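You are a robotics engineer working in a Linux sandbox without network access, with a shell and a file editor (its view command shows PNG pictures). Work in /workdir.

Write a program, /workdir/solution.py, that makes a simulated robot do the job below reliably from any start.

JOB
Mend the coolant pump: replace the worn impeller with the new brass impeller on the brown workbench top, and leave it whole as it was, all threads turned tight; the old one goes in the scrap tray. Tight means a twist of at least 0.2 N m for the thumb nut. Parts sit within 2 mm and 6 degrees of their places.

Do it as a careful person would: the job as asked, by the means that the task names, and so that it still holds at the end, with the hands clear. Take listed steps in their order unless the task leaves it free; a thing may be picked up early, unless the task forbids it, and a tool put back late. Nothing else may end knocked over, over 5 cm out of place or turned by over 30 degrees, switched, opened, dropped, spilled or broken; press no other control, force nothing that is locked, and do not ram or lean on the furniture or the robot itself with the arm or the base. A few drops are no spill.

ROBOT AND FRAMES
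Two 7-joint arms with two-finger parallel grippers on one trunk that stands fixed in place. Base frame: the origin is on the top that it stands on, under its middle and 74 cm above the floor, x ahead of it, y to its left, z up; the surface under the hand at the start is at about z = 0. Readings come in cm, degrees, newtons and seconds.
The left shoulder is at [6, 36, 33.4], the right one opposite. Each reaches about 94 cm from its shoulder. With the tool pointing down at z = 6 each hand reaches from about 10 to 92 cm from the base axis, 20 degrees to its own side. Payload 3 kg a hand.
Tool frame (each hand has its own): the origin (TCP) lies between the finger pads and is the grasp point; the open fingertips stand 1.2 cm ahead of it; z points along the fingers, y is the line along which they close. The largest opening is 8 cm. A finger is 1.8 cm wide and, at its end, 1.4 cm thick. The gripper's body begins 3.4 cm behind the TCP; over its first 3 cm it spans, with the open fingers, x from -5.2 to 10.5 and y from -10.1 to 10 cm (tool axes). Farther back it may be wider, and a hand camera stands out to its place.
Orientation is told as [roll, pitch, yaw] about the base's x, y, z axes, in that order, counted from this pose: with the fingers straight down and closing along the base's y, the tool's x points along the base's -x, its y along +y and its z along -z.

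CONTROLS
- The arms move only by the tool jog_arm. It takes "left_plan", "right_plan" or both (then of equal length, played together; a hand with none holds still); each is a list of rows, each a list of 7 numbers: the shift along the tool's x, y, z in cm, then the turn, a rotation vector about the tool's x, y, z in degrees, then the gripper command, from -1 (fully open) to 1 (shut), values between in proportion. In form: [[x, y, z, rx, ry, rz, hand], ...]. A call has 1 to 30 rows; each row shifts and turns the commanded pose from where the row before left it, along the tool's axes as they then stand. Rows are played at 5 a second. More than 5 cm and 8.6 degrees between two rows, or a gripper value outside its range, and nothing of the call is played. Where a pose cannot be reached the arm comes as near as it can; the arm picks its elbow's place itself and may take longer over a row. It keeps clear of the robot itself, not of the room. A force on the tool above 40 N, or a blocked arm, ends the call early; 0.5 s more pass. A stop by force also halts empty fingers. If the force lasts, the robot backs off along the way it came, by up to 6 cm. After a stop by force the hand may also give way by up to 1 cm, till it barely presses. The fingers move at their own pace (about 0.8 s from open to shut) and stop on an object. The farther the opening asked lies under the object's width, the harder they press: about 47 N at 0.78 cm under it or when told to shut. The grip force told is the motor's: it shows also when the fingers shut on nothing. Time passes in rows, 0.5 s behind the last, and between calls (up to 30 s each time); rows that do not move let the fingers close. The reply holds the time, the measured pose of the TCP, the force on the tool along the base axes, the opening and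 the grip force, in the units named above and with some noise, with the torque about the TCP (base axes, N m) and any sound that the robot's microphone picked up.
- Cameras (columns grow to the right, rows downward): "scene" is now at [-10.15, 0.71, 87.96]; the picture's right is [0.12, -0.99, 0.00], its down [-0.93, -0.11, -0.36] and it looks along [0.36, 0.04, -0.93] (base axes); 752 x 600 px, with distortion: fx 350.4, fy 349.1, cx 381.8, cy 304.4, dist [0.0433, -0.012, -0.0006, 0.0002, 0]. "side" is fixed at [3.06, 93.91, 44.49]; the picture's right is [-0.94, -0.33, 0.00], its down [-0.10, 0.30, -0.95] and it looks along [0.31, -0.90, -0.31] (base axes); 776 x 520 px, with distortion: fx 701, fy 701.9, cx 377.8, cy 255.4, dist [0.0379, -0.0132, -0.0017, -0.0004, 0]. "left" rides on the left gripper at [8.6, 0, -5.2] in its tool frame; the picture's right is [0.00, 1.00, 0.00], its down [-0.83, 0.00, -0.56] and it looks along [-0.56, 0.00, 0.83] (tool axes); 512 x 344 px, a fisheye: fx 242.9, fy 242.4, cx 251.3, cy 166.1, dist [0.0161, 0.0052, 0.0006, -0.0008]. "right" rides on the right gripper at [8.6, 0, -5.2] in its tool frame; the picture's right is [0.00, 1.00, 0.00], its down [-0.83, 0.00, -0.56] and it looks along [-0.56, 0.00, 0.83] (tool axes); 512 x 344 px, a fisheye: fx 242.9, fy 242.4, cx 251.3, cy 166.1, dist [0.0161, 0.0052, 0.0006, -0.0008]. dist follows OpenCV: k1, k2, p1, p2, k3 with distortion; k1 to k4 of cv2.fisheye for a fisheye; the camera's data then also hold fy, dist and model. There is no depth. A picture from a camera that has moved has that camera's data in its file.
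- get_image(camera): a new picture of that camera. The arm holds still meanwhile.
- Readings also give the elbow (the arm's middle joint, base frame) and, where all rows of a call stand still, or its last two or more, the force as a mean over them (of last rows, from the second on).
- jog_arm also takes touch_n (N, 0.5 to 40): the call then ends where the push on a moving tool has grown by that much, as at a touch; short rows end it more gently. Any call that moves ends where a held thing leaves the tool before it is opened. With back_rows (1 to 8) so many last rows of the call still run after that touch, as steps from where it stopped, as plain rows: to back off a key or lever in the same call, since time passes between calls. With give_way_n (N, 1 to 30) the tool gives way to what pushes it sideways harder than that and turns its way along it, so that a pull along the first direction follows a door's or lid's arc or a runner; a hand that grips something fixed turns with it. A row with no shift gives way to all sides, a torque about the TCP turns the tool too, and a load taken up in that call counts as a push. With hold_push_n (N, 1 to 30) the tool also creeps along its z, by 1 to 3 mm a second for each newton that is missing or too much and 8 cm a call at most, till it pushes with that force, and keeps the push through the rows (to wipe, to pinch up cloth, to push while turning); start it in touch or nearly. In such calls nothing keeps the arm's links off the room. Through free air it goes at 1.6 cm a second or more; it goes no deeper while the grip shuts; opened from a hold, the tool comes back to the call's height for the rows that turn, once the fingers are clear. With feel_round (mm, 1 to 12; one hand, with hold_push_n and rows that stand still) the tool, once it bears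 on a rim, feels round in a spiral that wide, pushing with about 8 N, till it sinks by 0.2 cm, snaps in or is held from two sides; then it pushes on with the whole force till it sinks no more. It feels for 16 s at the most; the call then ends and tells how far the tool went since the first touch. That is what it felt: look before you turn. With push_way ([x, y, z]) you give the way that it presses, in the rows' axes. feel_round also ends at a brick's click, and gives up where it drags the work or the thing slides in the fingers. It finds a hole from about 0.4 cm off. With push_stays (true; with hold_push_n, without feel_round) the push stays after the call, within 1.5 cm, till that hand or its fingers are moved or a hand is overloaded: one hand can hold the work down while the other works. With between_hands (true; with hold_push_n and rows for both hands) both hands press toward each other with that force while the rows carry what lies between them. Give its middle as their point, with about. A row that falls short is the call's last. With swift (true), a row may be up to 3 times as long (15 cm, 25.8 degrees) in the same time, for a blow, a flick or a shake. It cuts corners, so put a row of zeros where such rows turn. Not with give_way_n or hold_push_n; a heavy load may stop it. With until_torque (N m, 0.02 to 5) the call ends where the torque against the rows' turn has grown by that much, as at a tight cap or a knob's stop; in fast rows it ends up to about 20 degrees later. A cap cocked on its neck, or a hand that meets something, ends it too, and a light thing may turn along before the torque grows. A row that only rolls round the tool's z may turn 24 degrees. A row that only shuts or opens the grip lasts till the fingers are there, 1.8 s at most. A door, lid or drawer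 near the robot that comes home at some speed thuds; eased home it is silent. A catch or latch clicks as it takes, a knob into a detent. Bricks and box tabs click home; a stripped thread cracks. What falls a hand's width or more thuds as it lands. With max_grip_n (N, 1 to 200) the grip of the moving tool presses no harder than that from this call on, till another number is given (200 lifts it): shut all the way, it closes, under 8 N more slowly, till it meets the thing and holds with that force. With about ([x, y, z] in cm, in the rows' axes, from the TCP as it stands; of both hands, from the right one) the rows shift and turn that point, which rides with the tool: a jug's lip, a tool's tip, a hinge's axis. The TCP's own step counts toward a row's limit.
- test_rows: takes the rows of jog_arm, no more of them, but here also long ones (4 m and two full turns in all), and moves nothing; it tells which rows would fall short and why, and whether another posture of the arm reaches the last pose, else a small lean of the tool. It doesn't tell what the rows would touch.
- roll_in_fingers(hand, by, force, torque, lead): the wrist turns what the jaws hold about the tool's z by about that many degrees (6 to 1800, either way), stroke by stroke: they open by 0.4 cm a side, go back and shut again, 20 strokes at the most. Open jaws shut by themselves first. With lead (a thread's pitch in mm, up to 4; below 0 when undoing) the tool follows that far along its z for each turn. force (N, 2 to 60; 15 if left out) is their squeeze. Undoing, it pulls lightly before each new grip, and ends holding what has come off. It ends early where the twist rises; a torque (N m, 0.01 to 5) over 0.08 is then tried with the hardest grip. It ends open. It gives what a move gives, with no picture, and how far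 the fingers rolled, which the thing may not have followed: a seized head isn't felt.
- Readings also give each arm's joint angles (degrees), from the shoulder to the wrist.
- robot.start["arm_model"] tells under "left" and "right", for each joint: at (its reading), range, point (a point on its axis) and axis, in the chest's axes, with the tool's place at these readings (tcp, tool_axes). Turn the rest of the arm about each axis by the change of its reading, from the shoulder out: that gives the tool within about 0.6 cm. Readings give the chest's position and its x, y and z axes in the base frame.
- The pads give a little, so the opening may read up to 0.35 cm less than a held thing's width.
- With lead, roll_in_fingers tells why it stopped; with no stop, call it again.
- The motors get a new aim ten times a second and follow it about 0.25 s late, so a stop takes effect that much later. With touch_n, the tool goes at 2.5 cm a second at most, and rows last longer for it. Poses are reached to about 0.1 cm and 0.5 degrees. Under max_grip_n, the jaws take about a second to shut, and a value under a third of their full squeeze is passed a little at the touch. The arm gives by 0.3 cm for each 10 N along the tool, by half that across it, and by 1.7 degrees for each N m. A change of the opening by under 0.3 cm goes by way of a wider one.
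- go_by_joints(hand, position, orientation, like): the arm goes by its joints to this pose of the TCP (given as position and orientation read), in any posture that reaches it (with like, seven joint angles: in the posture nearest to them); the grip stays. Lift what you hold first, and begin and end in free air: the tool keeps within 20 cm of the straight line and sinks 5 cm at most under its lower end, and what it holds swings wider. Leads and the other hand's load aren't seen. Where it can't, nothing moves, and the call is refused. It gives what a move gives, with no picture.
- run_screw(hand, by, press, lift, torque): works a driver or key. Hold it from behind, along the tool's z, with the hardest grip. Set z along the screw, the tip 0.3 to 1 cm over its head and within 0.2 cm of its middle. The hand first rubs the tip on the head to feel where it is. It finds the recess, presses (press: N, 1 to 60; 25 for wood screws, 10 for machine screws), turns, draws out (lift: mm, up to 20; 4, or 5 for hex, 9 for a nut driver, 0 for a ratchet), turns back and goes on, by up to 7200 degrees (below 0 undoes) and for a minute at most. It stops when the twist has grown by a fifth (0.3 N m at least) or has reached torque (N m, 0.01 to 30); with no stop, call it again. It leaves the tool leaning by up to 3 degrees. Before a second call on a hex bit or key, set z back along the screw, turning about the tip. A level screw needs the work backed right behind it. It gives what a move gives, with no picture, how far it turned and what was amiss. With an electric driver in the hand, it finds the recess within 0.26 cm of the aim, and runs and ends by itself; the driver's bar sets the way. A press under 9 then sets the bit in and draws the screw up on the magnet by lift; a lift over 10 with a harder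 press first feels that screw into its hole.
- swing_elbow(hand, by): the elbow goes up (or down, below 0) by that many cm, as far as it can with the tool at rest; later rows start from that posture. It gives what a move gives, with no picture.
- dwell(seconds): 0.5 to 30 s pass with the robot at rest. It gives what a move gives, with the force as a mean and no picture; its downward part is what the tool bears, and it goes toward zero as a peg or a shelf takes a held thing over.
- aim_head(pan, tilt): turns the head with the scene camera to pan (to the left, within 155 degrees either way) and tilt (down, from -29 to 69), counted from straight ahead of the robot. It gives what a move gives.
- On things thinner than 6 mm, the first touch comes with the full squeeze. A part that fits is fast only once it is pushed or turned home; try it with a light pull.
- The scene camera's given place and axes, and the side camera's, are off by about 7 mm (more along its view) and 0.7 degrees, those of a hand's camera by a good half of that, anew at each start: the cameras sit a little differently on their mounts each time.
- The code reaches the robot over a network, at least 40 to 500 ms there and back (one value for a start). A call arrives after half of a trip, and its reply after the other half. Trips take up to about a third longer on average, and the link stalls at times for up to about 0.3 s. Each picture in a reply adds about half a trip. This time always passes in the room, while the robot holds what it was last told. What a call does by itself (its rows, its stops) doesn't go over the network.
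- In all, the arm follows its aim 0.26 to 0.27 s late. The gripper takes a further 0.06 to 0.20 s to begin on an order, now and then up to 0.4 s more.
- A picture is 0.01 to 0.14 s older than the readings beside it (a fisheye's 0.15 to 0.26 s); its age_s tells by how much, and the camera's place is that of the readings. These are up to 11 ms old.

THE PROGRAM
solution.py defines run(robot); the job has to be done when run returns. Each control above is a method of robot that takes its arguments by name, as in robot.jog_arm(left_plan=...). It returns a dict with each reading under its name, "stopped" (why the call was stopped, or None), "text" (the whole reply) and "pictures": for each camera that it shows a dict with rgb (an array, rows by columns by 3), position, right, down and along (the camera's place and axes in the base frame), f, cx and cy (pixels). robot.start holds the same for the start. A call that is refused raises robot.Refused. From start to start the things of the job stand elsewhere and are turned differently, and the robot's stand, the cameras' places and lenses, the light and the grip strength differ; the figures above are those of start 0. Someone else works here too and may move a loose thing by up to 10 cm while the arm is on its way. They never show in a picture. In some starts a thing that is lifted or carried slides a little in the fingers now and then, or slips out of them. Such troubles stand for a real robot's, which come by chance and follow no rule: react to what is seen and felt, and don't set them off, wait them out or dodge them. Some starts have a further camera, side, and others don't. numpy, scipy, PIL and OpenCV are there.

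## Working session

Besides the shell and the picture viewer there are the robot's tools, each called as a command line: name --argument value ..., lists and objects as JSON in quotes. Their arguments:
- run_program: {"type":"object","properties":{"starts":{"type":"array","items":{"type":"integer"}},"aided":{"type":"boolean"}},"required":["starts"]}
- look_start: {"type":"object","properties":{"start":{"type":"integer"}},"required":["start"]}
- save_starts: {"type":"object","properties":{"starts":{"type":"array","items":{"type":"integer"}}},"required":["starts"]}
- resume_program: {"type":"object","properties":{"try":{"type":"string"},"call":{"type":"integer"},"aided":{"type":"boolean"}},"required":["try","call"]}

Start 0 reads:
t: 0.0
left_position: [46.78, 48.22, 28.28]
left_orientation: [0.0, 0.0, 0.0]
left_ft_force: [1.0, 0.5, 0.0]
left_wrist_torque: [-0.02, 0.0, 0.0]
left_finger_gap: 7.99
left_finger_force: 0.0
left_joint angles: [-19.2, -17.5, 2.5, 145.3, 0.9, 52.2, -17.4]
left_elbow: [4.66, 34.98, 65.75]
right_position: [55.04, 6.06, 29.17]
right_orientation: [0.0, 0.0, 0.0]
right_ft_force: [-0.2, 0.0, 0.2]
right_wrist_torque: [0.01, 0.01, -0.05]
right_finger_gap: 8.0
right_finger_force: 0.0
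right_joint angles: [37.6, 18.9, 3.5, 99.2, -1.3, 62.0, 41.4]
right_elbow: [19.87, -24.72, 60.62]
chest position: [-0.02, -0.01, 33.4]
chest axes: [[1.0, 0.0, 0.0], [0.0, 1.0, 0.0], [0.0, 0.0, 1.0]]
head pan, tilt: [6.9, 68.7]
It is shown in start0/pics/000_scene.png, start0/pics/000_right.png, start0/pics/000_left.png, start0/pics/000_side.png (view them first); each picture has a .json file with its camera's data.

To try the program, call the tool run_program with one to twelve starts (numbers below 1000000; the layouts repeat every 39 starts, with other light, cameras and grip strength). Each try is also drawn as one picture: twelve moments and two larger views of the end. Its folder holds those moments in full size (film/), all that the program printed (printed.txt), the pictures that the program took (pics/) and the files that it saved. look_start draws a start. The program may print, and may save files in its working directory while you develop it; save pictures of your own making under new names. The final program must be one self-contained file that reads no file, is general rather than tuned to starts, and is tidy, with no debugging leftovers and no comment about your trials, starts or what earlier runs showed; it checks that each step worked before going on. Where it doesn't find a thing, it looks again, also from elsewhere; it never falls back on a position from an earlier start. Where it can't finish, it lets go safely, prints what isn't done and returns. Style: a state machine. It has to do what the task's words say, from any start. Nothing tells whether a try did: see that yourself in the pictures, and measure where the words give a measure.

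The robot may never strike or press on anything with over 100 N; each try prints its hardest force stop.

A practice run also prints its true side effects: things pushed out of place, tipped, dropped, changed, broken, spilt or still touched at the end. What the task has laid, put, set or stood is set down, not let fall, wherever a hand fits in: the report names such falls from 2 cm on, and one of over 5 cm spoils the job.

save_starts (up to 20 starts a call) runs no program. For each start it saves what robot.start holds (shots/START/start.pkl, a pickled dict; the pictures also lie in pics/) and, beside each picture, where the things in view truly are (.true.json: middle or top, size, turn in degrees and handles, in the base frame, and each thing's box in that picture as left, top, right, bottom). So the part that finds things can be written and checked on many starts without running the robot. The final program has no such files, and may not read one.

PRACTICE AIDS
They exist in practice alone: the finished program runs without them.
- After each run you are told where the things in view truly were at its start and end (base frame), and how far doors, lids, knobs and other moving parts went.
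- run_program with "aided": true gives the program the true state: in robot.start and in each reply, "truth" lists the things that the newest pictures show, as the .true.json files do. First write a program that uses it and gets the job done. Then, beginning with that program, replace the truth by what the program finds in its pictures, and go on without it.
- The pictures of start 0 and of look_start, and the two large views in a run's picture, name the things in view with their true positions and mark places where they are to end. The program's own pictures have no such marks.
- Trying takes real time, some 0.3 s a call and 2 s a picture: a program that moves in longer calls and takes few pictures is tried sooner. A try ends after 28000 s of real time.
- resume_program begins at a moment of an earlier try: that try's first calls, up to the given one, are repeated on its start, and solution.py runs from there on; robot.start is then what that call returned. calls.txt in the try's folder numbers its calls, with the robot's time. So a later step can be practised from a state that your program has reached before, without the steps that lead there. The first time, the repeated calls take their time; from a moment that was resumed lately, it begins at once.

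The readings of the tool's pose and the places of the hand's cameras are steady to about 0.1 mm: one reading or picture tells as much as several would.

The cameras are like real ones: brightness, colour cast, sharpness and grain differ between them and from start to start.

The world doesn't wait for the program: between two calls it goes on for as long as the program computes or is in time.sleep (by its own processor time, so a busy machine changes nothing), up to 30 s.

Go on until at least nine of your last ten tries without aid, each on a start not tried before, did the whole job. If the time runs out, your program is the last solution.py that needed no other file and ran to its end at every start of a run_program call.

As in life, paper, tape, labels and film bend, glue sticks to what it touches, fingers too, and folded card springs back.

```bash
cd /workdir; ls -laR . | head -50; for f in start0/pics/*.json; do echo $f; cat $f; echo; done; nproc; free -g; python3 -c "import cv2, scipy, numpy; print(cv2.__version__, scipy.__version__, numpy.__version__)"; pip list 2>/dev/null
```

```text
.:
total 16
drwxr-xr-x  4 agent agent 4096 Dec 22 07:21 .
drwxr-xr-x 22 root  root  4096 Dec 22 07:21 ..
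drwxr-xr-x  2 agent agent 4096 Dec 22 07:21 pics
drwxr-xr-x  3 agent agent 4096 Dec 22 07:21 start0

./pics:
total 8
drwxr-xr-x 2 agent agent 4096 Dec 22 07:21 .
drwxr-xr-x 4 agent agent 4096 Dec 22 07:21 ..

./start0:
total 12
drwxr-xr-x 3 agent agent 4096 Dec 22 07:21 .
drwxr-xr-x 4 agent agent 4096 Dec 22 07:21 ..
drwxr-xr-x 2 agent agent 4096 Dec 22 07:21 pics

./start0/pics:
total 1496
drwxr-xr-x 2 agent agent   4096 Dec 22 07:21 .
drwxr-xr-x 3 agent agent   4096 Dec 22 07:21 ..
-rw-r--r-- 1 agent agent    265 Jan  1  1970 000_left.json
-rw-r--r-- 1 agent agent 223473 Jan  1  1970 000_left.png
-rw-r--r-- 1 agent agent    267 Jan  1  1970 000_right.json
-rw-r--r-- 1 agent agent 239168 Jan  1  1970 000_right.png
-rw-r--r-- 1 agent agent    271 Jan  1  1970 000_scene.json
-rw-r--r-- 1 agent agent 536382 Jan  1  1970 000_scene.png
-rw-r--r-- 1 agent agent    274 Jan  1  1970 000_side.json
-rw-r--r-- 1 agent agent 501128 Jan  1  1970 000_side.png
start0/pics/000_left.json
{"position": [38.1, 48.22, 33.57], "right": [0.0, 1.0, -0.0013], "down": [0.8275, 0.0007, 0.5614], "along": [0.5614, -0.0011, -0.8275], "f": 242.9, "cx": 251.3, "cy": 166.1, "fy": 242.4, "dist": [0.0161, 0.0052, 0.0006, -0.0008], "model": "fisheye", "age_s": 0.223}
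start0/pics/000_right.json
{"position": [46.44, 5.98, 34.39], "right": [0.0002, 1.0, -0.0019], "down": [0.8275, 0.001, 0.5614], "along": [0.5614, -0.0017, -0.8275], "f": 242.9, "cx": 251.3, "cy": 166.1, "fy": 242.4, "dist": [0.0161, 0.0052, 0.0006, -0.0008], "model": "fisheye", "age_s": 0.177}
start0/pics/000_scene.json
{"position": [-10.15, 0.71, 87.96], "right": [0.1206, -0.9927, 0.0], "down": [-0.9251, -0.1124, -0.3626], "along": [0.36, 0.0437, -0.9319], "f": 350.4, "cx": 381.8, "cy": 304.4, "fy": 349.1, "dist": [0.0433, -0.012, -0.0006, 0.0002, 0], "model": "radial", "age_s": 0.021}
start0/pics/000_side.json
{"position": [3.06, 93.91, 44.49], "right": [-0.9436, -0.3312, 0.0], "down": [-0.1041, 0.2967, -0.9493], "along": [0.3144, -0.8957, -0.3144], "f": 701.0, "cx": 377.8, "cy": 255.4, "fy": 701.9, "dist": [0.0379, -0.0132, -0.0017, -0.0004, 0], "model": "radial", "age_s": 0.05}
2
               total        used        free      shared  buff/cache   available
Mem:               3           0           3           0           0           3
Swap:              0           0           0
4.12.0 1.16.1 2.3.5
```

View /workdir/start0/pics/000_scene.png

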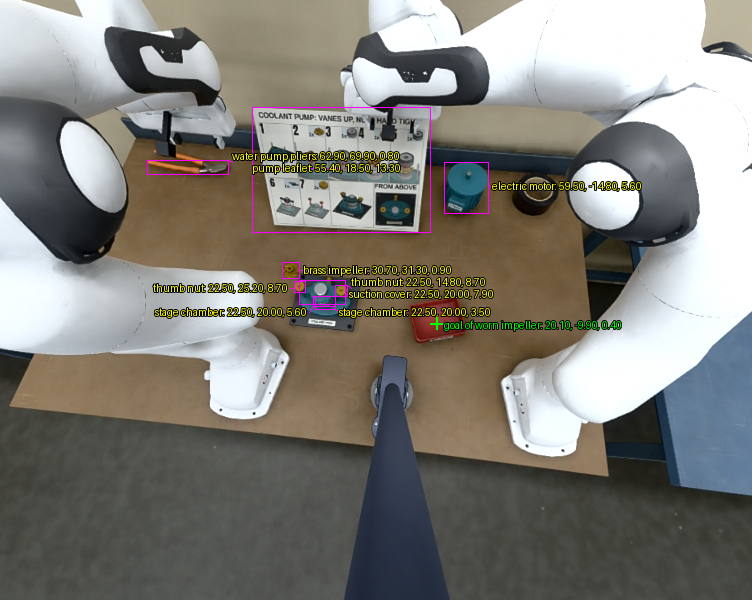

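View /workdir/start0/pics/000_right.png

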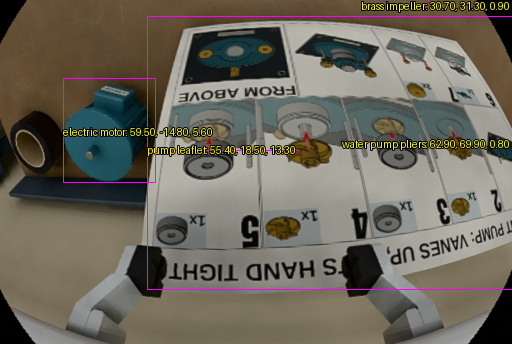

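View /workdir/start0/pics/000_left.png

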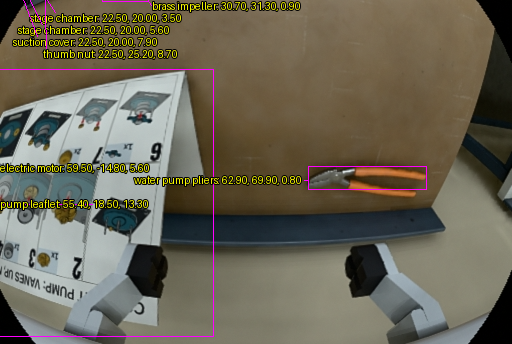

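View /workdir/start0/pics/000_side.png

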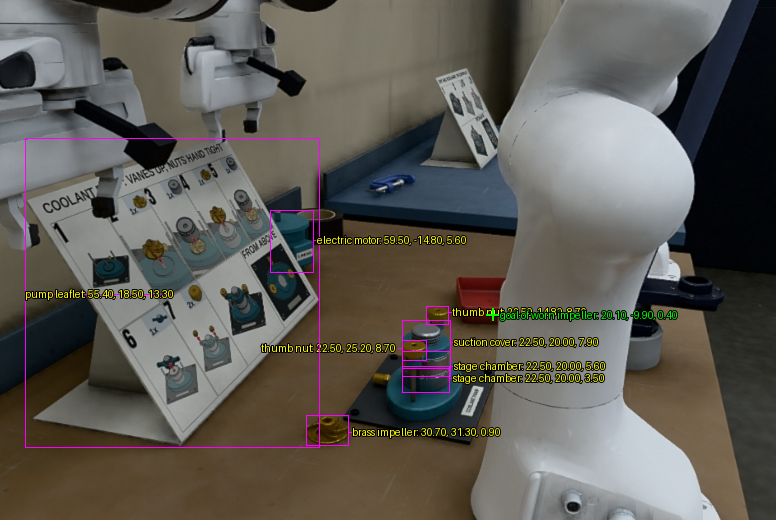

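save_starts --starts '[0,1,2,3,4,5,6,7,8,9,10,11,12,13,14,15,16,17,18,19]'

```text
shots/0: start.pkl, pics/000_scene.true.json, pics/000_right.true.json, pics/000_left.true.json, pics/000_side.true.json
shots/1: start.pkl, pics/000_scene.true.json, pics/000_right.true.json, pics/000_left.true.json, pics/000_side.true.json
shots/2: start.pkl, pics/000_scene.true.json, pics/000_right.true.json, pics/000_left.true.json, pics/000_side.true.json
shots/3: start.pkl, pics/000_scene.true.json, pics/000_right.true.json, pics/000_left.true.json, pics/000_side.true.json
shots/4: start.pkl, pics/000_scene.true.json, pics/000_right.true.json, pics/000_left.true.json, pics/000_side.true.json
shots/5: start.pkl, pics/000_scene.true.json, pics/000_right.true.json, pics/000_left.true.json, pics/000_side.true.json
shots/6: start.pkl, pics/000_scene.true.json, pics/000_right.true.json, pics/000_left.true.json, pics/000_side.true.json
shots/7: start.pkl, pics/000_scene.true.json, pics/000_right.true.json, pics/000_left.true.json, pics/000_side.true.json
shots/8: start.pkl, pics/000_scene.true.json, pics/000_right.true.json, pics/000_left.true.json, pics/000_side.true.json
shots/9: start.pkl, pics/000_scene.true.json, pics/000_right.true.json, pics/000_left.true.json, pics/000_side.true.json
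shots/10: start.pkl, pics/000_scene.true.json, pics/000_right.true.json, pics/000_left.true.json, pics/000_side.true.json
shots/11: start.pkl, pics/000_scene.true.json, pics/000_right.true.json, pics/000_left.true.json, pics/000_side.true.json
shots/12: start.pkl, pics/000_scene.true.json, pics/000_right.true.json, pics/000_left.true.json, pics/000_side.true.json
shots/13: start.pkl, pics/000_scene.true.json, pics/000_right.true.json, pics/000_left.true.json, pics/000_side.true.json
shots/14: start.pkl, pics/000_scene.true.json, pics/000_right.true.json, pics/000_left.true.json, pics/000_side.true.json
shots/15: start.pkl, pics/000_scene.true.json, pics/000_right.true.json, pics/000_left.true.json, pics/000_side.true.json
shots/16: start.pkl, pics/000_scene.true.json, pics/000_right.true.json, pics/000_left.true.json, pics/000_side.true.json
shots/17: start.pkl, pics/000_scene.true.json, pics/000_right.true.json, pics/000_left.true.json, pics/000_side.true.json
shots/18: start.pkl, pics/000_scene.true.json, pics/000_right.true.json, pics/000_left.true.json, pics/000_side.true.json
shots/19: start.pkl, pics/000_scene.true.json, pics/000_right.true.json, pics/000_left.true.json, pics/000_side.true.json
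```

save_starts --starts '[20,21,22,23,24,25,26,27,28,29,30,31,32,33,34,35,36,37,38]'

```text
shots/20: start.pkl, pics/000_scene.true.json, pics/000_right.true.json, pics/000_left.true.json, pics/000_side.true.json
shots/21: start.pkl, pics/000_scene.true.json, pics/000_right.true.json, pics/000_left.true.json, pics/000_side.true.json
shots/22: start.pkl, pics/000_scene.true.json, pics/000_right.true.json, pics/000_left.true.json, pics/000_side.true.json
shots/23: start.pkl, pics/000_scene.true.json, pics/000_right.true.json, pics/000_left.true.json, pics/000_side.true.json
shots/24: start.pkl, pics/000_scene.true.json, pics/000_right.true.json, pics/000_left.true.json, pics/000_side.true.json
shots/25: start.pkl, pics/000_scene.true.json, pics/000_right.true.json, pics/000_left.true.json, pics/000_side.true.json
shots/26: start.pkl, pics/000_scene.true.json, pics/000_right.true.json, pics/000_left.true.json, pics/000_side.true.json
shots/27: start.pkl, pics/000_scene.true.json, pics/000_right.true.json, pics/000_left.true.json, pics/000_side.true.json
shots/28: start.pkl, pics/000_scene.true.json, pics/000_right.true.json, pics/000_left.true.json, pics/000_side.true.json
shots/29: start.pkl, pics/000_scene.true.json, pics/000_right.true.json, pics/000_left.true.json, pics/000_side.true.json
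shots/30: start.pkl, pics/000_scene.true.json, pics/000_right.true.json, pics/000_left.true.json, pics/000_side.true.json
shots/31: start.pkl, pics/000_scene.true.json, pics/000_right.true.json, pics/000_left.true.json, pics/000_side.true.json
shots/32: start.pkl, pics/000_scene.true.json, pics/000_right.true.json, pics/000_left.true.json, pics/000_side.true.json
shots/33: start.pkl, pics/000_scene.true.json, pics/000_right.true.json, pics/000_left.true.json, pics/000_side.true.json
shots/34: start.pkl, pics/000_scene.true.json, pics/000_right.true.json, pics/000_left.true.json, pics/000_side.true.json
shots/35: start.pkl, pics/000_scene.true.json, pics/000_right.true.json, pics/000_left.true.json, pics/000_side.true.json
shots/36: start.pkl, pics/000_scene.true.json, pics/000_right.true.json, pics/000_left.true.json, pics/000_side.true.json
shots/37: start.pkl, pics/000_scene.true.json, pics/000_right.true.json, pics/000_left.true.json, pics/000_side.true.json
shots/38: start.pkl, pics/000_scene.true.json, pics/000_right.true.json, pics/000_left.true.json, pics/000_side.true.json
```

```bash
cd /workdir; ls shots/0 shots/0/pics; cat shots/0/pics/000_scene.true.json; echo; python3 -c "
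import pickle
s=pickle.load(open('shots/0/start.pkl','rb'))
for k,v in s.items():
    if k=='pictures':
        for c,p in v.items(): print(c,{a:(b.shape if hasattr(b,'shape') else b) for a,b in p.items()})
    else: print(k,':',v)
"
```

```text
shots/0:
pics
start.pkl

shots/0/pics:
000_left.json
000_left.png
000_left.true.json
000_right.json
000_right.png
000_right.true.json
000_scene.json
000_scene.png
000_scene.true.json
000_side.json
000_side.png
000_side.true.json
{"time_s": 0.0, "things": [{"name": "brass impeller", "centre": [30.7, 31.3, 0.9], "size": [4.7, 4.7, 1.7], "yaw": -89.0, "tilt": 0, "foot_top_z": [0.0, 1.7], "box": [282, 262, 299, 278]}, {"name": "stage chamber", "centre": [22.5, 20.0, 3.5], "size": [5.8, 5.8, 2.5], "yaw": -90.0, "tilt": 0, "foot_top_z": [2.2, 4.7], "box": [315, 296, 335, 309]}, {"name": "stage chamber", "centre": [22.5, 20.0, 5.6], "size": [5.8, 5.8, 2.5], "yaw": -90.0, "tilt": 0, "foot_top_z": [4.4, 6.9], "box": [313, 296, 335, 306]}, {"name": "suction cover", "centre": [22.5, 20.0, 7.9], "size": [12.2, 5.8, 2.6], "yaw": -90.0, "tilt": 0, "foot_top_z": [6.6, 9.2], "box": [299, 280, 345, 304]}, {"name": "thumb nut", "centre": [22.5, 25.2, 8.7], "size": [2.7, 2.7, 1.6], "yaw": -90.0, "tilt": 0, "foot_top_z": [7.9, 9.5], "box": [294, 281, 305, 292]}, {"name": "thumb nut", "centre": [22.5, 14.8, 8.7], "size": [2.7, 2.7, 1.6], "yaw": -90.0, "tilt": 0, "foot_top_z": [7.9, 9.5], "box": [335, 285, 347, 296]}, {"name": "scrap", "top": [20.1, -9.9, 0.4], "size": [12.4, 9.4], "yaw": -73.0}, {"name": "pump leaflet", "centre": [55.4, 18.5, 13.3], "size": [42.0, 19.3, 26.5], "yaw": -87.0, "tilt": 0, "foot_top_z": [0.0, 26.5], "box": [252, 107, 430, 232]}, {"name": "electric motor", "centre": [59.5, -14.8, 5.6], "size": [11.0, 12.1, 11.2], "yaw": -110.0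, "tilt": 0, "foot_top_z": [0.0, 11.2], "box": [444, 162, 488, 213]}, {"name": "water pump pliers", "centre": [62.9, 69.9, 0.8], "size": [24.3, 5.8, 1.7], "yaw": -98.0, "tilt": 1, "foot_top_z": [-0.2, 1.8], "handles": [[63.8, 75.5, 0.7]], "box": [147, 160, 228, 174]}]}
stopped : None
text : t: 0.0
left_position: [46.78, 48.22, 28.28]
left_orientation: [0.0, 0.0, 0.0]
left_ft_force: [1.0, 0.5, 0.0]
left_wrist_torque: [-0.02, 0.0, 0.0]
left_finger_gap: 7.99
left_finger_force: 0.0
left_joint angles: [-19.2, -17.5, 2.5, 145.3, 0.9, 52.2, -17.4]
left_elbow: [4.66, 34.98, 65.75]
right_position: [55.04, 6.06, 29.17]
right_orientation: [0.0, 0.0, 0.0]
right_ft_force: [-0.2, 0.0, 0.2]
right_wrist_torque: [0.01, 0.01, -0.05]
right_finger_gap: 8.0
right_finger_force: 0.0
right_joint angles: [37.6, 18.9, 3.5, 99.2, -1.3, 62.0, 41.4]
right_elbow: [19.87, -24.72, 60.62]
chest position: [-0.02, -0.01, 33.4]
chest axes: [[1.0, 0.0, 0.0], [0.0, 1.0, 0.0], [0.0, 0.0, 1.0]]
head pan, tilt: [6.9, 68.7]
t : 0.0
left_position : [46.78, 48.22, 28.28]
left_orientation : [0.0, 0.0, 0.0]
left_ft_force : [1.0, 0.5, 0.0]
left_wrist_torque : [-0.02, 0.0, 0.0]
left_finger_gap : 7.99
left_finger_force : 0.0
left_joint angles : [-19.2, -17.5, 2.5, 145.3, 0.9, 52.2, -17.4]
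left_elbow : [4.66, 34.98, 65.75]
right_position : [55.04, 6.06, 29.17]
right_orientation : [0.0, 0.0, 0.0]
right_ft_force : [-0.2, 0.0, 0.2]
right_wrist_torque : [0.01, 0.01, -0.05]
right_finger_gap : 8.0
right_finger_force : 0.0
right_joint angles : [37.6, 18.9, 3.5, 99.2, -1.3, 62.0, 41.4]
right_elbow : [19.87, -24.72, 60.62]
chest position : [-0.02, -0.01, 33.4]
chest axes : [[1.0, 0.0, 0.0], [0.0, 1.0, 0.0], [0.0, 0.0, 1.0]]
head pan, tilt : [6.9, 68.7]
scene {'position': (3,), 'right': (3,), 'down': (3,), 'along': (3,), 'f': 350.4, 'cx': 381.8, 'cy': 304.4, 'fy': 349.1, 'dist': (5,), 'model': 'radial', 'age_s': 0.021, 'rgb': (600, 752, 3)}
right {'position': (3,), 'right': (3,), 'down': (3,), 'along': (3,), 'f': 242.9, 'cx': 251.3, 'cy': 166.1, 'fy': 242.4, 'dist': (4,), 'model': 'fisheye', 'age_s': 0.177, 'rgb': (344, 512, 3)}
left {'position': (3,), 'right': (3,), 'down': (3,), 'along': (3,), 'f': 242.9, 'cx': 251.3, 'cy': 166.1, 'fy': 242.4, 'dist': (4,), 'model': 'fisheye', 'age_s': 0.223, 'rgb': (344, 512, 3)}
side {'position': (3,), 'right': (3,), 'down': (3,), 'along': (3,), 'f': 701.0, 'cx': 377.8, 'cy': 255.4, 'fy': 701.9, 'dist': (5,), 'model': 'radial', 'age_s': 0.05, 'rgb': (520, 776, 3)}
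arm_model : {'left': {'at': [-19.18, -17.48, 2.48, 145.3, 0.95, 52.17, -17.39], 'range': [[-164.0, 164.0], [-99.0, 99.0], [-164.0, 164.0], [6.0, 174.0], [-164.0, 164.0], [-33.0, 179.0], [-209.0, 119.0]], 'point': [[6.0, 36.0, 0.0], [6.0, 36.0, 0.0], [-2.97, 32.88, 30.14], [4.58, 35.13, 32.62], [38.39, 45.58, 15.58], [38.39, 45.58, 15.58], [46.79, 48.21, 4.88]], 'axis': [[0.0, 0.0, -1.0], [-0.3286, 0.9445, 0.0], [0.2837, 0.0987, -0.9538], [-0.2893, 0.9572, 0.013], [-0.7537, -0.2361, 0.6133], [-0.299, 0.9543, -0.0001], [0.0, 0.0001, 1.0]], 'slides': [False, False, False, False, False, False, False], 'tcp': [46.79, 48.21, -5.12], 'tool_axes': [[-1.0, -0.0001, 0.0], [-0.0001, 1.0, -0.0001], [0.0, -0.0001, -1.0]]}, 'right': {'at': [37.55, 18.87, 3.45, 99.18, -1.29, 61.99, 41.42], 'range': [[-164.0, 164.0], [-99.0, 99.0], [-164.0, 164.0], [6.0, 174.0], [-164.0, 164.0], [-33.0, 179.0], [-209.0, 119.0]], 'point': [[6.0, -36.0, 0.0], [6.0, -36.0, 0.0], [14.1, -29.77, 29.9], [19.98, -24.63, 27.24], [48.43, 0.22, 16.49], [48.43, 0.22, 16.49], [55.03, 6.04, 5.79]], 'axis': [[0.0, 0.0, 1.0], [-0.6095, 0.7928, 0.0], [0.2564, 0.1971, 0.9462], [-0.6535, 0.7567, 0.0195], [0.6621, 0.584, -0.4696], [-0.6616, 0.7499, -0.0004], [0.0003, -0.0003, -1.0]], 'slides': [False, False, False, False, False, False, False], 'tcp': [55.04, 6.04, -4.21], 'tool_axes': [[-1.0, -0.0001, -0.0003], [-0.0001, 1.0, -0.0003], [0.0003, -0.0003, -1.0]]}}
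```

```bash
cd /workdir; python3 -c "
import pickle,json,glob
for i in range(39):
    s=pickle.load(open(f'shots/{i}/start.pkl','rb'))
    th={}
    for c in ['scene','side','left','right']:
        try: T=json.load(open(f'shots/{i}/pics/000_{c}.true.json'))['things']
        except: continue
        for t in T: th[(t['name'],tuple(t.get('centre',t.get('top'))))]=t
    print(i, list(s['pictures']), s['left_position'], s['right_position'], s['head pan, tilt'], s['chest position'], s['pictures']['scene']['position'])
    print('    ', '; '.join(f\"{k[0]} {list(k[1])} {t['yaw']}\" for k,t in th.items()))
"
```

```text
0 ['scene', 'right', 'left', 'side'] [46.78, 48.22, 28.28] [55.04, 6.06, 29.17] [6.9, 68.7] [-0.02, -0.01, 33.4] [-10.15   0.71  87.96]
     brass impeller [30.7, 31.3, 0.9] -89.0; stage chamber [22.5, 20.0, 3.5] -90.0; stage chamber [22.5, 20.0, 5.6] -90.0; suction cover [22.5, 20.0, 7.9] -90.0; thumb nut [22.5, 25.2, 8.7] -90.0; thumb nut [22.5, 14.8, 8.7] -90.0; scrap [20.1, -9.9, 0.4] -73.0; pump leaflet [55.4, 18.5, 13.3] -87.0; electric motor [59.5, -14.8, 5.6] -110.0; water pump pliers [62.9, 69.9, 0.8] -98.0
1 ['scene', 'right', 'left', 'side'] [62.11, -3.88, 31.69] [31.89, -40.84, 34.05] [-23.6, 61.9] [0.02, -0.01, 33.41] [-9.74 -2.73 88.71]
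     brass impeller [12.8, -15.1, 0.9] 130.0; stage chamber [30.1, -19.4, 3.5] -45.0; stage chamber [30.1, -19.4, 5.6] -45.0; suction cover [30.1, -19.4, 7.9] -45.0; thumb nut [26.4, -15.8, 8.7] -45.0; thumb nut [33.7, -23.1, 8.7] -45.0; scrap [53.9, -39.7, 0.4] -39.0; pump leaflet [45.6, 2.0, 13.3] -31.0; electric motor [80.8, -17.9, 5.6] -65.0; scrap tray [53.9, -39.7, 1.5] -39.0
2 ['scene', 'right', 'left', 'side'] [52.62, -2.81, 28.23] [36.64, -51.07, 30.33] [-11.3, 67.3] [0.02, -0.0, 33.41] [-10.02  -1.19  88.11]
     brass impeller [15.5, 7.5, 0.9] 161.0; stage chamber [22.5, -10.0, 3.5] -90.0; stage chamber [22.5, -10.0, 5.6] -90.0; suction cover [22.5, -10.0, 7.9] -90.0; thumb nut [22.5, -4.8, 8.7] -90.0; thumb nut [22.5, -15.2, 8.7] -90.0; scrap [33.4, -30.1, 0.4] -55.0; pump leaflet [57.9, -13.3, 13.3] -94.0; electric motor [59.5, -44.8, 5.6] -110.0; scrap tray [33.4, -30.1, 1.5] -55.0; duct tape [62.0, -66.0, 2.4] -90.0
3 ['scene', 'right', 'left', 'side'] [48.19, -5.67, 35.59] [39.76, -51.74, 34.62] [-35.9, 59.5] [0.02, -0.0, 33.4] [-10.22  -4.18  89.01]
     brass impeller [14.3, -8.3, 0.9] -149.0; stage chamber [30.0, -19.5, 3.5] -45.0; stage chamber [30.0, -19.5, 5.6] -45.0; suction cover [30.0, -19.5, 7.9] -45.0; thumb nut [26.4, -15.8, 8.7] -45.0; thumb nut [33.7, -23.1, 8.7] -45.0; scrap [47.9, -41.4, 0.4] -61.0; pump leaflet [56.0, 1.5, 13.3] -41.0; scrap tray [47.9, -41.4, 1.5] -61.0
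4 ['scene', 'right', 'left', 'side'] [55.15, -9.64, 31.06] [41.73, -43.78, 34.68] [-36.1, 61.7] [-0.01, 0.01, 33.4] [-10.46  -4.03  88.74]
     brass impeller [21.7, -8.0, 0.9] -35.0; stage chamber [30.0, -19.5, 3.5] -45.0; stage chamber [30.0, -19.5, 5.6] -45.0; suction cover [30.0, -19.5, 7.9] -45.0; thumb nut [26.4, -15.8, 8.7] -45.0; thumb nut [33.7, -23.1, 8.7] -45.0; scrap [52.3, -41.8, 0.4] -74.0; pump leaflet [46.3, 3.1, 13.3] -35.0; scrap tray [52.3, -41.8, 1.5] -74.0; electric motor [80.8, -17.9, 5.6] -65.0
5 ['scene', 'right', 'left', 'side'] [50.97, -9.68, 32.8] [40.85, -52.61, 38.54] [-35.7, 54.9] [0.02, -0.01, 33.41] [-9.75 -4.48 89.61]
     brass impeller [26.5, -0.6, 0.9] -44.0; stage chamber [27.5, -15.0, 3.5] -90.0; stage chamber [27.5, -15.0, 5.6] -90.0; suction cover [27.5, -15.0, 7.9] -90.0; thumb nut [27.5, -9.8, 8.7] -90.0; thumb nut [27.5, -20.2, 8.7] -90.0; scrap [31.7, -35.8, 0.4] -122.0; pump leaflet [59.1, -17.3, 13.3] -96.0; electric motor [64.5, -49.8, 5.6] -110.0; scrap tray [31.7, -35.8, 1.5] -122.0
6 ['scene', 'right', 'left', 'side'] [54.45, -7.7, 37.52] [43.86, -51.34, 36.89] [-15.3, 63.8] [0.0, -0.01, 33.4] [-9.52 -1.77 88.18]
     brass impeller [24.5, 1.9, 0.9] 24.0; stage chamber [27.5, -15.0, 3.5] -90.0; stage chamber [27.5, -15.0, 5.6] -90.0; suction cover [27.5, -15.0, 7.9] -90.0; thumb nut [27.5, -9.8, 8.7] -90.0; thumb nut [27.5, -20.2, 8.7] -90.0; scrap [35.0, -39.5, 0.4] -89.0; pump leaflet [55.2, -7.8, 13.3] -104.0; electric motor [64.5, -49.8, 5.6] -110.0; scrap tray [35.0, -39.5, 1.5] -89.0
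7 ['scene', 'right', 'left', 'side'] [52.14, -4.07, 37.47] [30.47, -41.88, 38.26] [-33.3, 61.3] [0.01, 0.0, 33.4] [-10.18  -3.82  88.7 ]
     brass impeller [9.7, -12.1, 0.9] 138.0; stage chamber [22.5, -10.0, 3.5] -90.0; stage chamber [22.5, -10.0, 5.6] -90.0; suction cover [22.5, -10.0, 7.9] -90.0; thumb nut [22.5, -4.8, 8.7] -90.0; thumb nut [22.5, -15.2, 8.7] -90.0; scrap [26.9, -37.5, 0.4] -72.0; pump leaflet [56.8, -1.4, 13.3] -78.0; scrap tray [26.9, -37.5, 1.5] -72.0; electric motor [59.5, -44.8, 5.6] -110.0
8 ['scene', 'right', 'left', 'side'] [51.01, -7.54, 36.39] [31.54, -43.66, 36.9] [-29.5, 62.6] [-0.02, -0.0, 33.39] [-10.14  -3.31  88.64]
     brass impeller [16.1, -14.2, 0.9] -172.0; stage chamber [30.1, -19.4, 3.5] -45.0; stage chamber [30.1, -19.4, 5.6] -45.0; suction cover [30.1, -19.4, 7.9] -45.0; thumb nut [26.4, -15.8, 8.7] -45.0; thumb nut [33.7, -23.1, 8.7] -45.0; scrap [43.7, -40.2, 0.4] -18.0; pump leaflet [43.4, 3.3, 13.3] -35.0; scrap tray [43.7, -40.2, 1.5] -18.0; electric motor [80.8, -17.9, 5.6] -65.0
9 ['scene', 'right', 'left', 'side'] [60.35, -2.79, 29.43] [40.75, -51.96, 35.35] [-18.3, 66.0] [-0.01, -0.01, 33.42] [-10.05  -1.96  88.25]
     brass impeller [9.4, -8.1, 0.9] 28.0; stage chamber [30.0, -19.5, 3.5] -45.0; stage chamber [30.0, -19.5, 5.6] -45.0; suction cover [30.0, -19.5, 7.9] -45.0; thumb nut [26.4, -15.8, 8.7] -45.0; thumb nut [33.7, -23.1, 8.7] -45.0; scrap [41.1, -35.6, 0.4] -14.0; pump leaflet [43.4, 0.2, 13.3] -35.0; electric motor [80.8, -17.9, 5.6] -65.0; scrap tray [41.1, -35.6, 1.5] -14.0
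10 ['scene', 'right', 'left', 'side'] [55.42, -7.86, 29.94] [31.26, -45.75, 36.32] [-32.2, 65.3] [0.01, -0.02, 33.4] [-10.6   -3.39  88.32]
     brass impeller [10.6, -5.3, 0.9] -42.0; stage chamber [30.1, -19.4, 3.5] -45.0; stage chamber [30.1, -19.4, 5.6] -45.0; suction cover [30.1, -19.4, 7.9] -45.0; thumb nut [26.4, -15.8, 8.7] -45.0; thumb nut [33.7, -23.1, 8.7] -45.0; scrap [43.1, -37.7, 0.4] -17.0; pump leaflet [43.7, 5.5, 13.3] -28.0; electric motor [80.8, -17.9, 5.6] -65.0; scrap tray [43.1, -37.7, 1.5] -17.0
11 ['scene', 'right', 'left', 'side'] [48.43, -3.01, 33.59] [39.17, -42.76, 34.39] [-16.8, 63.1] [0.01, -0.0, 33.39] [-9.61 -1.93 88.58]
     brass impeller [36.1, 3.4, 0.9] -98.0; stage chamber [27.5, -15.0, 3.5] -90.0; stage chamber [27.5, -15.0, 5.6] -90.0; suction cover [27.5, -15.0, 7.9] -90.0; thumb nut [27.5, -9.8, 8.7] -90.0; thumb nut [27.5, -20.2, 8.7] -90.0; scrap [26.8, -38.7, 0.4] -55.0; pump leaflet [54.9, -15.4, 13.3] -101.0; scrap tray [26.8, -38.7, 1.5] -55.0; electric motor [64.5, -49.8, 5.6] -110.0
12 ['scene', 'right', 'left', 'side'] [59.93, -5.1, 30.79] [38.07, -44.29, 29.34] [-19.8, 63.3] [-0.02, 0.0, 33.4] [-9.76 -2.25 88.55]
     brass impeller [15.6, -0.6, 0.9] 118.0; stage chamber [27.5, -20.0, 3.5] -90.0; stage chamber [27.5, -20.0, 5.6] -90.0; suction cover [27.5, -20.0, 7.9] -90.0; thumb nut [27.5, -14.8, 8.7] -90.0; thumb nut [27.5, -25.2, 8.7] -90.0; scrap [45.8, -47.4, 0.4] -66.0; pump leaflet [58.7, -10.5, 13.3] -78.0; scrap tray [45.8, -47.4, 1.5] -66.0; electric motor [64.5, -54.8, 5.6] -110.0
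13 ['scene', 'right', 'left', 'side'] [59.76, -0.32, 31.06] [37.78, -44.25, 31.58] [-44.3, 68.5] [0.01, -0.01, 33.39] [-11.76  -4.14  87.99]
     brass impeller [9.9, 0.1, 0.9] 84.0; stage chamber [22.5, -20.0, 3.5] -90.0; stage chamber [22.5, -20.0, 5.6] -90.0; suction cover [22.5, -20.0, 7.9] -90.0; thumb nut [22.5, -14.8, 8.7] -90.0; thumb nut [22.5, -25.2, 8.7] -90.0; scrap [24.6, -38.9, 0.4] -79.0; pump leaflet [55.6, -16.4, 13.3] -104.0; scrap tray [24.6, -38.9, 1.5] -79.0; electric motor [59.5, -54.8, 5.6] -110.0; water pump pliers [62.9, 29.9, 0.8] -98.0
14 ['scene', 'right', 'left', 'side'] [54.07, -7.9, 34.28] [33.85, -41.87, 32.8] [-16.1, 64.6] [0.01, -0.02, 33.4] [-9.79 -1.79 88.4 ]
     brass impeller [27.2, 5.2, 0.9] 146.0; stage chamber [27.5, -15.0, 3.5] -90.0; stage chamber [27.5, -15.0, 5.6] -90.0; suction cover [27.5, -15.0, 7.9] -90.0; thumb nut [27.5, -9.8, 8.7] -90.0; thumb nut [27.5, -20.2, 8.7] -90.0; scrap [29.8, -38.6, 0.4] -88.0; pump leaflet [55.5, -3.1, 13.3] -103.0; scrap tray [29.8, -38.6, 1.5] -88.0; electric motor [64.5, -49.8, 5.6] -110.0
15 ['scene', 'right', 'left', 'side'] [54.19, -9.83, 32.27] [32.59, -46.76, 38.31] [-32.3, 53.6] [-0.01, 0.01, 33.4] [-9.38 -4.18 89.79]
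     brass impeller [19.3, -8.9, 0.9] 148.0; stage chamber [30.0, -19.5, 3.5] -45.0; stage chamber [30.0, -19.5, 5.6] -45.0; suction cover [30.0, -19.5, 7.9] -45.0; thumb nut [26.4, -15.8, 8.7] -45.0; thumb nut [33.7, -23.1, 8.7] -45.0; scrap [57.4, -35.1, 0.4] -17.0; pump leaflet [41.8, -0.1, 13.3] -29.0; electric motor [80.8, -17.9, 5.6] -65.0; scrap tray [57.4, -35.1, 1.5] -17.0
16 ['scene', 'right', 'left', 'side'] [48.42, -3.1, 31.92] [40.16, -56.12, 34.18] [-19.5, 61.9] [-0.0, 0.0, 33.4] [-9.57 -2.28 88.72]
     brass impeller [15.6, -13.2, 0.9] -164.0; stage chamber [30.0, -19.5, 3.5] -45.0; stage chamber [30.0, -19.5, 5.6] -45.0; suction cover [30.0, -19.5, 7.9] -45.0; thumb nut [26.4, -15.8, 8.7] -45.0; thumb nut [33.7, -23.1, 8.7] -45.0; scrap [52.2, -39.7, 0.4] -77.0; pump leaflet [48.2, 5.8, 13.3] -25.0; scrap tray [52.2, -39.7, 1.5] -77.0; electric motor [80.8, -17.9, 5.6] -65.0
17 ['scene', 'right', 'left', 'side'] [54.01, -9.02, 36.83] [40.11, -55.92, 38.54] [-17.9, 61.7] [-0.0, 0.01, 33.4] [-9.48 -2.11 88.75]
     brass impeller [13.3, -1.9, 0.9] 54.0; stage chamber [27.5, -15.0, 3.5] -90.0; stage chamber [27.5, -15.0, 5.6] -90.0; suction cover [27.5, -15.0, 7.9] -90.0; thumb nut [27.5, -9.8, 8.7] -90.0; thumb nut [27.5, -20.2, 8.7] -90.0; scrap [36.8, -37.3, 0.4] -116.0; pump leaflet [62.0, -9.0, 13.3] -90.0; electric motor [64.5, -49.8, 5.6] -110.0; scrap tray [36.8, -37.3, 1.5] -116.0
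18 ['scene', 'right', 'left', 'side'] [47.86, -7.9, 37.46] [35.92, -50.61, 28.22] [-34.7, 57.8] [0.02, 0.0, 33.39] [-9.96 -4.18 89.23]
     brass impeller [33.1, -5.5, 0.9] -106.0; stage chamber [27.5, -20.0, 3.5] -90.0; stage chamber [27.5, -20.0, 5.6] -90.0; suction cover [27.5, -20.0, 7.9] -90.0; thumb nut [27.5, -14.8, 8.7] -90.0; thumb nut [27.5, -25.2, 8.7] -90.0; scrap [33.4, -45.3, 0.4] -55.0; scrap tray [33.4, -45.3, 1.5] -55.0; pump leaflet [61.6, -15.9, 13.3] -94.0; electric motor [64.5, -54.8, 5.6] -110.0
19 ['scene', 'right', 'left', 'side'] [51.45, -5.02, 38.31] [46.34, -48.64, 32.03] [-43.7, 65.8] [-0.01, -0.0, 33.39] [-11.45  -4.35  88.27]
     brass impeller [12.6, -12.4, 0.9] -44.0; stage chamber [27.5, -20.0, 3.5] -90.0; stage chamber [27.5, -20.0, 5.6] -90.0; suction cover [27.5, -20.0, 7.9] -90.0; thumb nut [27.5, -14.8, 8.7] -90.0; thumb nut [27.5, -25.2, 8.7] -90.0; scrap [36.6, -39.6, 0.4] -88.0; pump leaflet [59.0, -9.3, 13.3] -86.0; electric motor [64.5, -54.8, 5.6] -110.0; scrap tray [36.6, -39.6, 1.5] -88.0
20 ['scene', 'right', 'left', 'side'] [53.14, -7.36, 35.25] [44.09, -46.57, 35.47] [-24.8, 64.1] [0.01, -0.01, 33.41] [-10.06  -2.74  88.46]
     brass impeller [24.1, 2.1, 0.9] -92.0; stage chamber [27.5, -15.0, 3.5] -90.0; stage chamber [27.5, -15.0, 5.6] -90.0; suction cover [27.5, -15.0, 7.9] -90.0; thumb nut [27.5, -9.8, 8.7] -90.0; thumb nut [27.5, -20.2, 8.7] -90.0; scrap [36.4, -34.8, 0.4] -76.0; pump leaflet [61.2, -9.7, 13.3] -86.0; electric motor [64.5, -49.8, 5.6] -110.0; scrap tray [36.4, -34.8, 1.5] -76.0
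21 ['scene', 'right', 'left', 'side'] [55.82, -4.44, 31.09] [37.3, -52.79, 37.73] [-25.2, 61.5] [-0.01, 0.01, 33.41] [-9.78 -2.93 88.76]
     brass impeller [37.9, -0.8, 0.9] -111.0; stage chamber [27.5, -25.0, 3.5] -90.0; stage chamber [27.5, -25.0, 5.6] -90.0; suction cover [27.5, -25.0, 7.9] -90.0; thumb nut [27.5, -19.8, 8.7] -90.0; thumb nut [27.5, -30.2, 8.7] -90.0; scrap [28.3, -49.3, 0.4] -82.0; pump leaflet [60.8, -27.4, 13.3] -75.0; scrap tray [28.3, -49.3, 1.5] -82.0; electric motor [64.5, -59.8, 5.6] -110.0; water pump pliers [67.9, 24.9, 0.8] -98.0
22 ['scene', 'right', 'left', 'side'] [52.32, -4.26, 35.5] [39.67, -52.57, 37.98] [-20.4, 63.2] [-0.0, -0.01, 33.39] [-9.76 -2.32 88.56]
     brass impeller [26.5, 9.5, 0.9] 18.0; stage chamber [27.5, -15.0, 3.5] -90.0; stage chamber [27.5, -15.0, 5.6] -90.0; suction cover [27.5, -15.0, 7.9] -90.0; thumb nut [27.5, -9.8, 8.7] -90.0; thumb nut [27.5, -20.2, 8.7] -90.0; scrap [35.5, -34.4, 0.4] -89.0; pump leaflet [58.8, -16.1, 13.3] -89.0; scrap tray [35.5, -34.4, 1.5] -89.0; electric motor [64.5, -49.8, 5.6] -110.0
23 ['scene', 'right', 'left', 'side'] [48.51, -0.82, 34.28] [39.49, -54.35, 27.63] [-26.8, 62.9] [0.02, -0.02, 33.4] [-10.01  -3.02  88.61]
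     brass impeller [29.0, 2.2, 0.9] 85.0; stage chamber [27.5, -20.0, 3.5] -90.0; stage chamber [27.5, -20.0, 5.6] -90.0; suction cover [27.5, -20.0, 7.9] -90.0; thumb nut [27.5, -14.8, 8.7] -90.0; thumb nut [27.5, -25.2, 8.7] -90.0; scrap [28.1, -43.7, 0.4] -122.0; scrap tray [28.1, -43.7, 1.5] -122.0; pump leaflet [58.9, -18.3, 13.3] -90.0; electric motor [64.5, -54.8, 5.6] -110.0; duct tape [67.0, -76.0, 2.4] -90.0
24 ['scene', 'right', 'left', 'side'] [60.15, -0.75, 36.91] [40.46, -52.57, 30.73] [-23.1, 62.7] [-0.01, 0.01, 33.41] [-9.82 -2.63 88.62]
     brass impeller [11.0, -20.3, 0.9] 155.0; stage chamber [30.0, -19.5, 3.5] -45.0; stage chamber [30.0, -19.5, 5.6] -45.0; suction cover [30.0, -19.5, 7.9] -45.0; thumb nut [26.4, -15.8, 8.7] -45.0; thumb nut [33.7, -23.1, 8.7] -45.0; scrap [48.3, -40.7, 0.4] -35.0; pump leaflet [52.9, 4.4, 13.3] -28.0; scrap tray [48.3, -40.7, 1.5] -35.0; electric motor [80.8, -17.9, 5.6] -65.0
25 ['scene', 'right', 'left', 'side'] [57.49, -10.5, 33.64] [33.79, -46.25, 31.93] [-21.9, 64.6] [0.01, -0.01, 33.38] [-10.    -2.41  88.4 ]
     brass impeller [25.5, -0.8, 0.9] -168.0; stage chamber [27.5, -15.0, 3.5] -90.0; stage chamber [27.5, -15.0, 5.6] -90.0; suction cover [27.5, -15.0, 7.9] -90.0; thumb nut [27.5, -9.8, 8.7] -90.0; thumb nut [27.5, -20.2, 8.7] -90.0; scrap [27.1, -34.2, 0.4] -81.0; pump leaflet [59.0, -5.4, 13.3] -84.0; scrap tray [27.1, -34.2, 1.5] -81.0; electric motor [64.5, -49.8, 5.6] -110.0
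26 ['scene', 'right', 'left', 'side'] [48.52, -0.97, 37.8] [42.47, -47.84, 35.48] [-29.6, 63.5] [0.0, -0.0, 33.4] [-10.24  -3.26  88.54]
     brass impeller [14.8, 4.4, 0.9] 141.0; stage chamber [27.5, -15.0, 3.5] -90.0; stage chamber [27.5, -15.0, 5.6] -90.0; suction cover [27.5, -15.0, 7.9] -90.0; thumb nut [27.5, -9.8, 8.7] -90.0; thumb nut [27.5, -20.2, 8.7] -90.0; scrap [31.2, -41.3, 0.4] -121.0; pump leaflet [62.4, -15.5, 13.3] -102.0; scrap tray [31.2, -41.3, 1.5] -121.0; electric motor [64.5, -49.8, 5.6] -110.0
27 ['scene', 'right', 'left', 'side'] [48.43, -2.65, 32.09] [37.67, -56.94, 35.71] [-13.5, 62.7] [-0.0, 0.01, 33.38] [-9.47 -1.57 88.63]
     brass impeller [16.2, -6.1, 0.9] 128.0; stage chamber [30.0, -19.5, 3.5] -45.0; stage chamber [30.0, -19.5, 5.6] -45.0; suction cover [30.0, -19.5, 7.9] -45.0; thumb nut [26.4, -15.8, 8.7] -45.0; thumb nut [33.7, -23.1, 8.7] -45.0; scrap [54.5, -39.8, 0.4] -71.0; pump leaflet [44.0, 0.6, 13.3] -34.0; scrap tray [54.5, -39.8, 1.5] -71.0
28 ['scene', 'right', 'left', 'side'] [61.59, -6.47, 29.22] [44.41, -49.31, 38.54] [-34.7, 67.8] [-0.01, -0.01, 33.41] [-11.05  -3.42  88.06]
     brass impeller [16.7, -4.7, 0.9] 6.0; stage chamber [27.5, -15.0, 3.5] -90.0; stage chamber [27.5, -15.0, 5.6] -90.0; suction cover [27.5, -15.0, 7.9] -90.0; thumb nut [27.5, -9.8, 8.7] -90.0; thumb nut [27.5, -20.2, 8.7] -90.0; scrap [24.7, -33.9, 0.4] -88.0; pump leaflet [60.4, -12.3, 13.3] -105.0; electric motor [64.5, -49.8, 5.6] -110.0
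29 ['scene', 'right', 'left', 'side'] [55.48, -7.46, 34.96] [33.82, -40.89, 31.52] [-34.8, 62.4] [-0.01, -0.01, 33.4] [-10.45  -3.86  88.65]
     brass impeller [16.0, -8.8, 0.9] 82.0; stage chamber [22.5, -25.0, 3.5] -90.0; stage chamber [22.5, -25.0, 5.6] -90.0; suction cover [22.5, -25.0, 7.9] -90.0; thumb nut [22.5, -19.8, 8.7] -90.0; thumb nut [22.5, -30.2, 8.7] -90.0; scrap [33.2, -56.2, 0.4] -79.0; pump leaflet [55.1, -20.5, 13.3] -91.0; scrap tray [33.2, -56.2, 1.5] -79.0; electric motor [59.5, -59.8, 5.6] -110.0
30 ['scene', 'right', 'left', 'side'] [53.01, -5.15, 30.77] [40.89, -43.96, 36.74] [-10.9, 61.9] [0.0, -0.0, 33.39] [-9.29 -1.29 88.72]
     brass impeller [18.0, 1.4, 0.9] 120.0; stage chamber [30.0, -19.5, 3.5] -45.0; stage chamber [30.0, -19.5, 5.6] -45.0; suction cover [30.0, -19.5, 7.9] -45.0; thumb nut [26.4, -15.8, 8.7] -45.0; thumb nut [33.7, -23.1, 8.7] -45.0; scrap [59.5, -30.1, 0.4] -40.0; pump leaflet [46.4, 5.0, 13.3] -29.0; scrap tray [59.5, -30.1, 1.5] -40.0; electric motor [80.8, -17.9, 5.6] -65.0
31 ['scene', 'right', 'left', 'side'] [53.0, -5.35, 30.37] [37.33, -48.27, 31.55] [-41.9, 64.0] [0.0, 0.01, 33.42] [-11.12  -4.38  88.47]
     brass impeller [36.4, 3.6, 0.9] 63.0; stage chamber [27.5, -15.0, 3.5] -90.0; stage chamber [27.5, -15.0, 5.6] -90.0; suction cover [27.5, -15.0, 7.9] -90.0; thumb nut [27.5, -9.8, 8.7] -90.0; thumb nut [27.5, -20.2, 8.7] -90.0; scrap [32.5, -45.1, 0.4] -98.0; pump leaflet [57.4, -12.4, 13.3] -87.0; scrap tray [32.5, -45.1, 1.5] -98.0; electric motor [64.5, -49.8, 5.6] -110.0
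32 ['scene', 'right', 'left', 'side'] [48.46, -2.39, 31.77] [36.74, -39.58, 34.58] [-25.0, 61.9] [0.0, 0.0, 33.41] [-9.8  -2.89 88.72]
     brass impeller [26.1, 2.4, 0.9] 150.0; stage chamber [27.5, -20.0, 3.5] -90.0; stage chamber [27.5, -20.0, 5.6] -90.0; suction cover [27.5, -20.0, 7.9] -90.0; thumb nut [27.5, -14.8, 8.7] -90.0; thumb nut [27.5, -25.2, 8.7] -90.0; scrap [34.4, -45.4, 0.4] -84.0; pump leaflet [56.8, -18.9, 13.3] -104.0; scrap tray [34.4, -45.4, 1.5] -84.0; electric motor [64.5, -54.8, 5.6] -110.0
33 ['scene', 'right', 'left', 'side'] [55.27, -8.89, 29.9] [36.52, -44.57, 35.04] [-22.4, 60.0] [-0.02, 0.01, 33.4] [-9.47 -2.69 88.94]
     brass impeller [16.6, -9.2, 0.9] -130.0; stage chamber [30.0, -19.5, 3.5] -45.0; stage chamber [30.0, -19.5, 5.6] -45.0; suction cover [30.0, -19.5, 7.9] -45.0; thumb nut [26.4, -15.8, 8.7] -45.0; thumb nut [33.7, -23.1, 8.7] -45.0; scrap [42.2, -36.6, 0.4] -30.0; pump leaflet [52.2, -3.6, 13.3] -44.0; scrap tray [42.2, -36.6, 1.5] -30.0; electric motor [80.8, -17.9, 5.6] -65.0
34 ['scene', 'right', 'left', 'side'] [55.84, -6.48, 31.6] [37.64, -44.2, 29.76] [-25.1, 61.7] [0.01, 0.01, 33.4] [-9.79 -2.91 88.74]
     brass impeller [21.6, -5.2, 0.9] 57.0; stage chamber [30.1, -19.4, 3.5] -45.0; stage chamber [30.1, -19.4, 5.6] -45.0; suction cover [30.1, -19.4, 7.9] -45.0; thumb nut [26.4, -15.8, 8.7] -45.0; thumb nut [33.7, -23.1, 8.7] -45.0; scrap [45.0, -41.6, 0.4] -45.0; pump leaflet [53.5, 5.5, 13.3] -49.0; scrap tray [45.0, -41.6, 1.5] -45.0; electric motor [80.8, -17.9, 5.6] -65.0
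35 ['scene', 'right', 'left', 'side'] [61.82, -1.92, 30.63] [31.45, -45.11, 37.02] [-23.7, 63.6] [0.01, 0.01, 33.4] [-9.95 -2.65 88.52]
     brass impeller [15.6, -0.5, 0.9] 3.0; stage chamber [30.1, -19.4, 3.5] -45.0; stage chamber [30.1, -19.4, 5.6] -45.0; suction cover [30.1, -19.4, 7.9] -45.0; thumb nut [26.4, -15.8, 8.7] -45.0; thumb nut [33.7, -23.1, 8.7] -45.0; scrap [45.6, -38.6, 0.4] -76.0; pump leaflet [52.7, -1.5, 13.3] -55.0; electric motor [80.8, -17.9, 5.6] -65.0; scrap tray [45.6, -38.6, 1.5] -76.0
36 ['scene', 'right', 'left', 'side'] [55.04, -10.19, 31.93] [29.92, -42.54, 38.03] [-23.7, 62.3] [-0.02, -0.01, 33.39] [-9.8  -2.73 88.67]
     brass impeller [32.2, -7.2, 0.9] 23.0; stage chamber [22.5, -20.0, 3.5] -90.0; stage chamber [22.5, -20.0, 5.6] -90.0; suction cover [22.5, -20.0, 7.9] -90.0; thumb nut [22.5, -14.8, 8.7] -90.0; thumb nut [22.5, -25.2, 8.7] -90.0; scrap [34.1, -40.7, 0.4] -84.0; pump leaflet [57.9, -12.2, 13.3] -83.0; scrap tray [34.1, -40.7, 1.5] -84.0
37 ['scene', 'right', 'left', 'side'] [55.66, -5.86, 35.18] [40.86, -43.62, 34.35] [-44.3, 59.5] [0.01, -0.01, 33.39] [-10.89  -4.97  89.  ]
     brass impeller [19.1, -10.3, 0.9] -147.0; stage chamber [27.5, -25.0, 3.5] -90.0; stage chamber [27.5, -25.0, 5.6] -90.0; suction cover [27.5, -25.0, 7.9] -90.0; thumb nut [27.5, -19.8, 8.7] -90.0; thumb nut [27.5, -30.2, 8.7] -90.0; scrap [30.7, -48.5, 0.4] -116.0; pump leaflet [55.2, -22.4, 13.3] -89.0; scrap tray [30.7, -48.5, 1.5] -116.0; electric motor [64.5, -59.8, 5.6] -110.0
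38 ['scene', 'right', 'left', 'side'] [62.42, -6.47, 29.8] [29.23, -42.28, 35.2] [-16.9, 60.9] [0.01, 0.0, 33.39] [-9.34 -2.03 88.84]
     brass impeller [18.4, -10.9, 0.9] -101.0; stage chamber [30.0, -19.5, 3.5] -45.0; stage chamber [30.0, -19.5, 5.6] -45.0; suction cover [30.0, -19.5, 7.9] -45.0; thumb nut [26.4, -15.8, 8.7] -45.0; thumb nut [33.7, -23.1, 8.7] -45.0; scrap [56.4, -35.2, 0.4] -76.0; pump leaflet [42.6, 0.0, 13.3] -31.0; electric motor [80.8, -17.9, 5.6] -65.0; scrap tray [56.4, -35.2, 1.5] -76.0
```

```bash
cd /workdir; mkdir -p my; python3 -c "
import pickle,cv2,numpy as np
def ld(i,c): return pickle.load(open(f'shots/{i}/start.pkl','rb'))['pictures'][c]['rgb'][:,:,::-1]
im=ld(0,'side'); cv2.imwrite('my/a.png',cv2.resize(im[130:460,20:520],None,fx=3,fy=3,interpolation=cv2.INTER_CUBIC))
ims=[ld(i,'scene') for i in (1,2,5,7)]
cv2.imwrite('my/b.png',np.vstack([np.hstack(ims[:2]),np.hstack(ims[2:])]))
"
```

```text
(no output)
```

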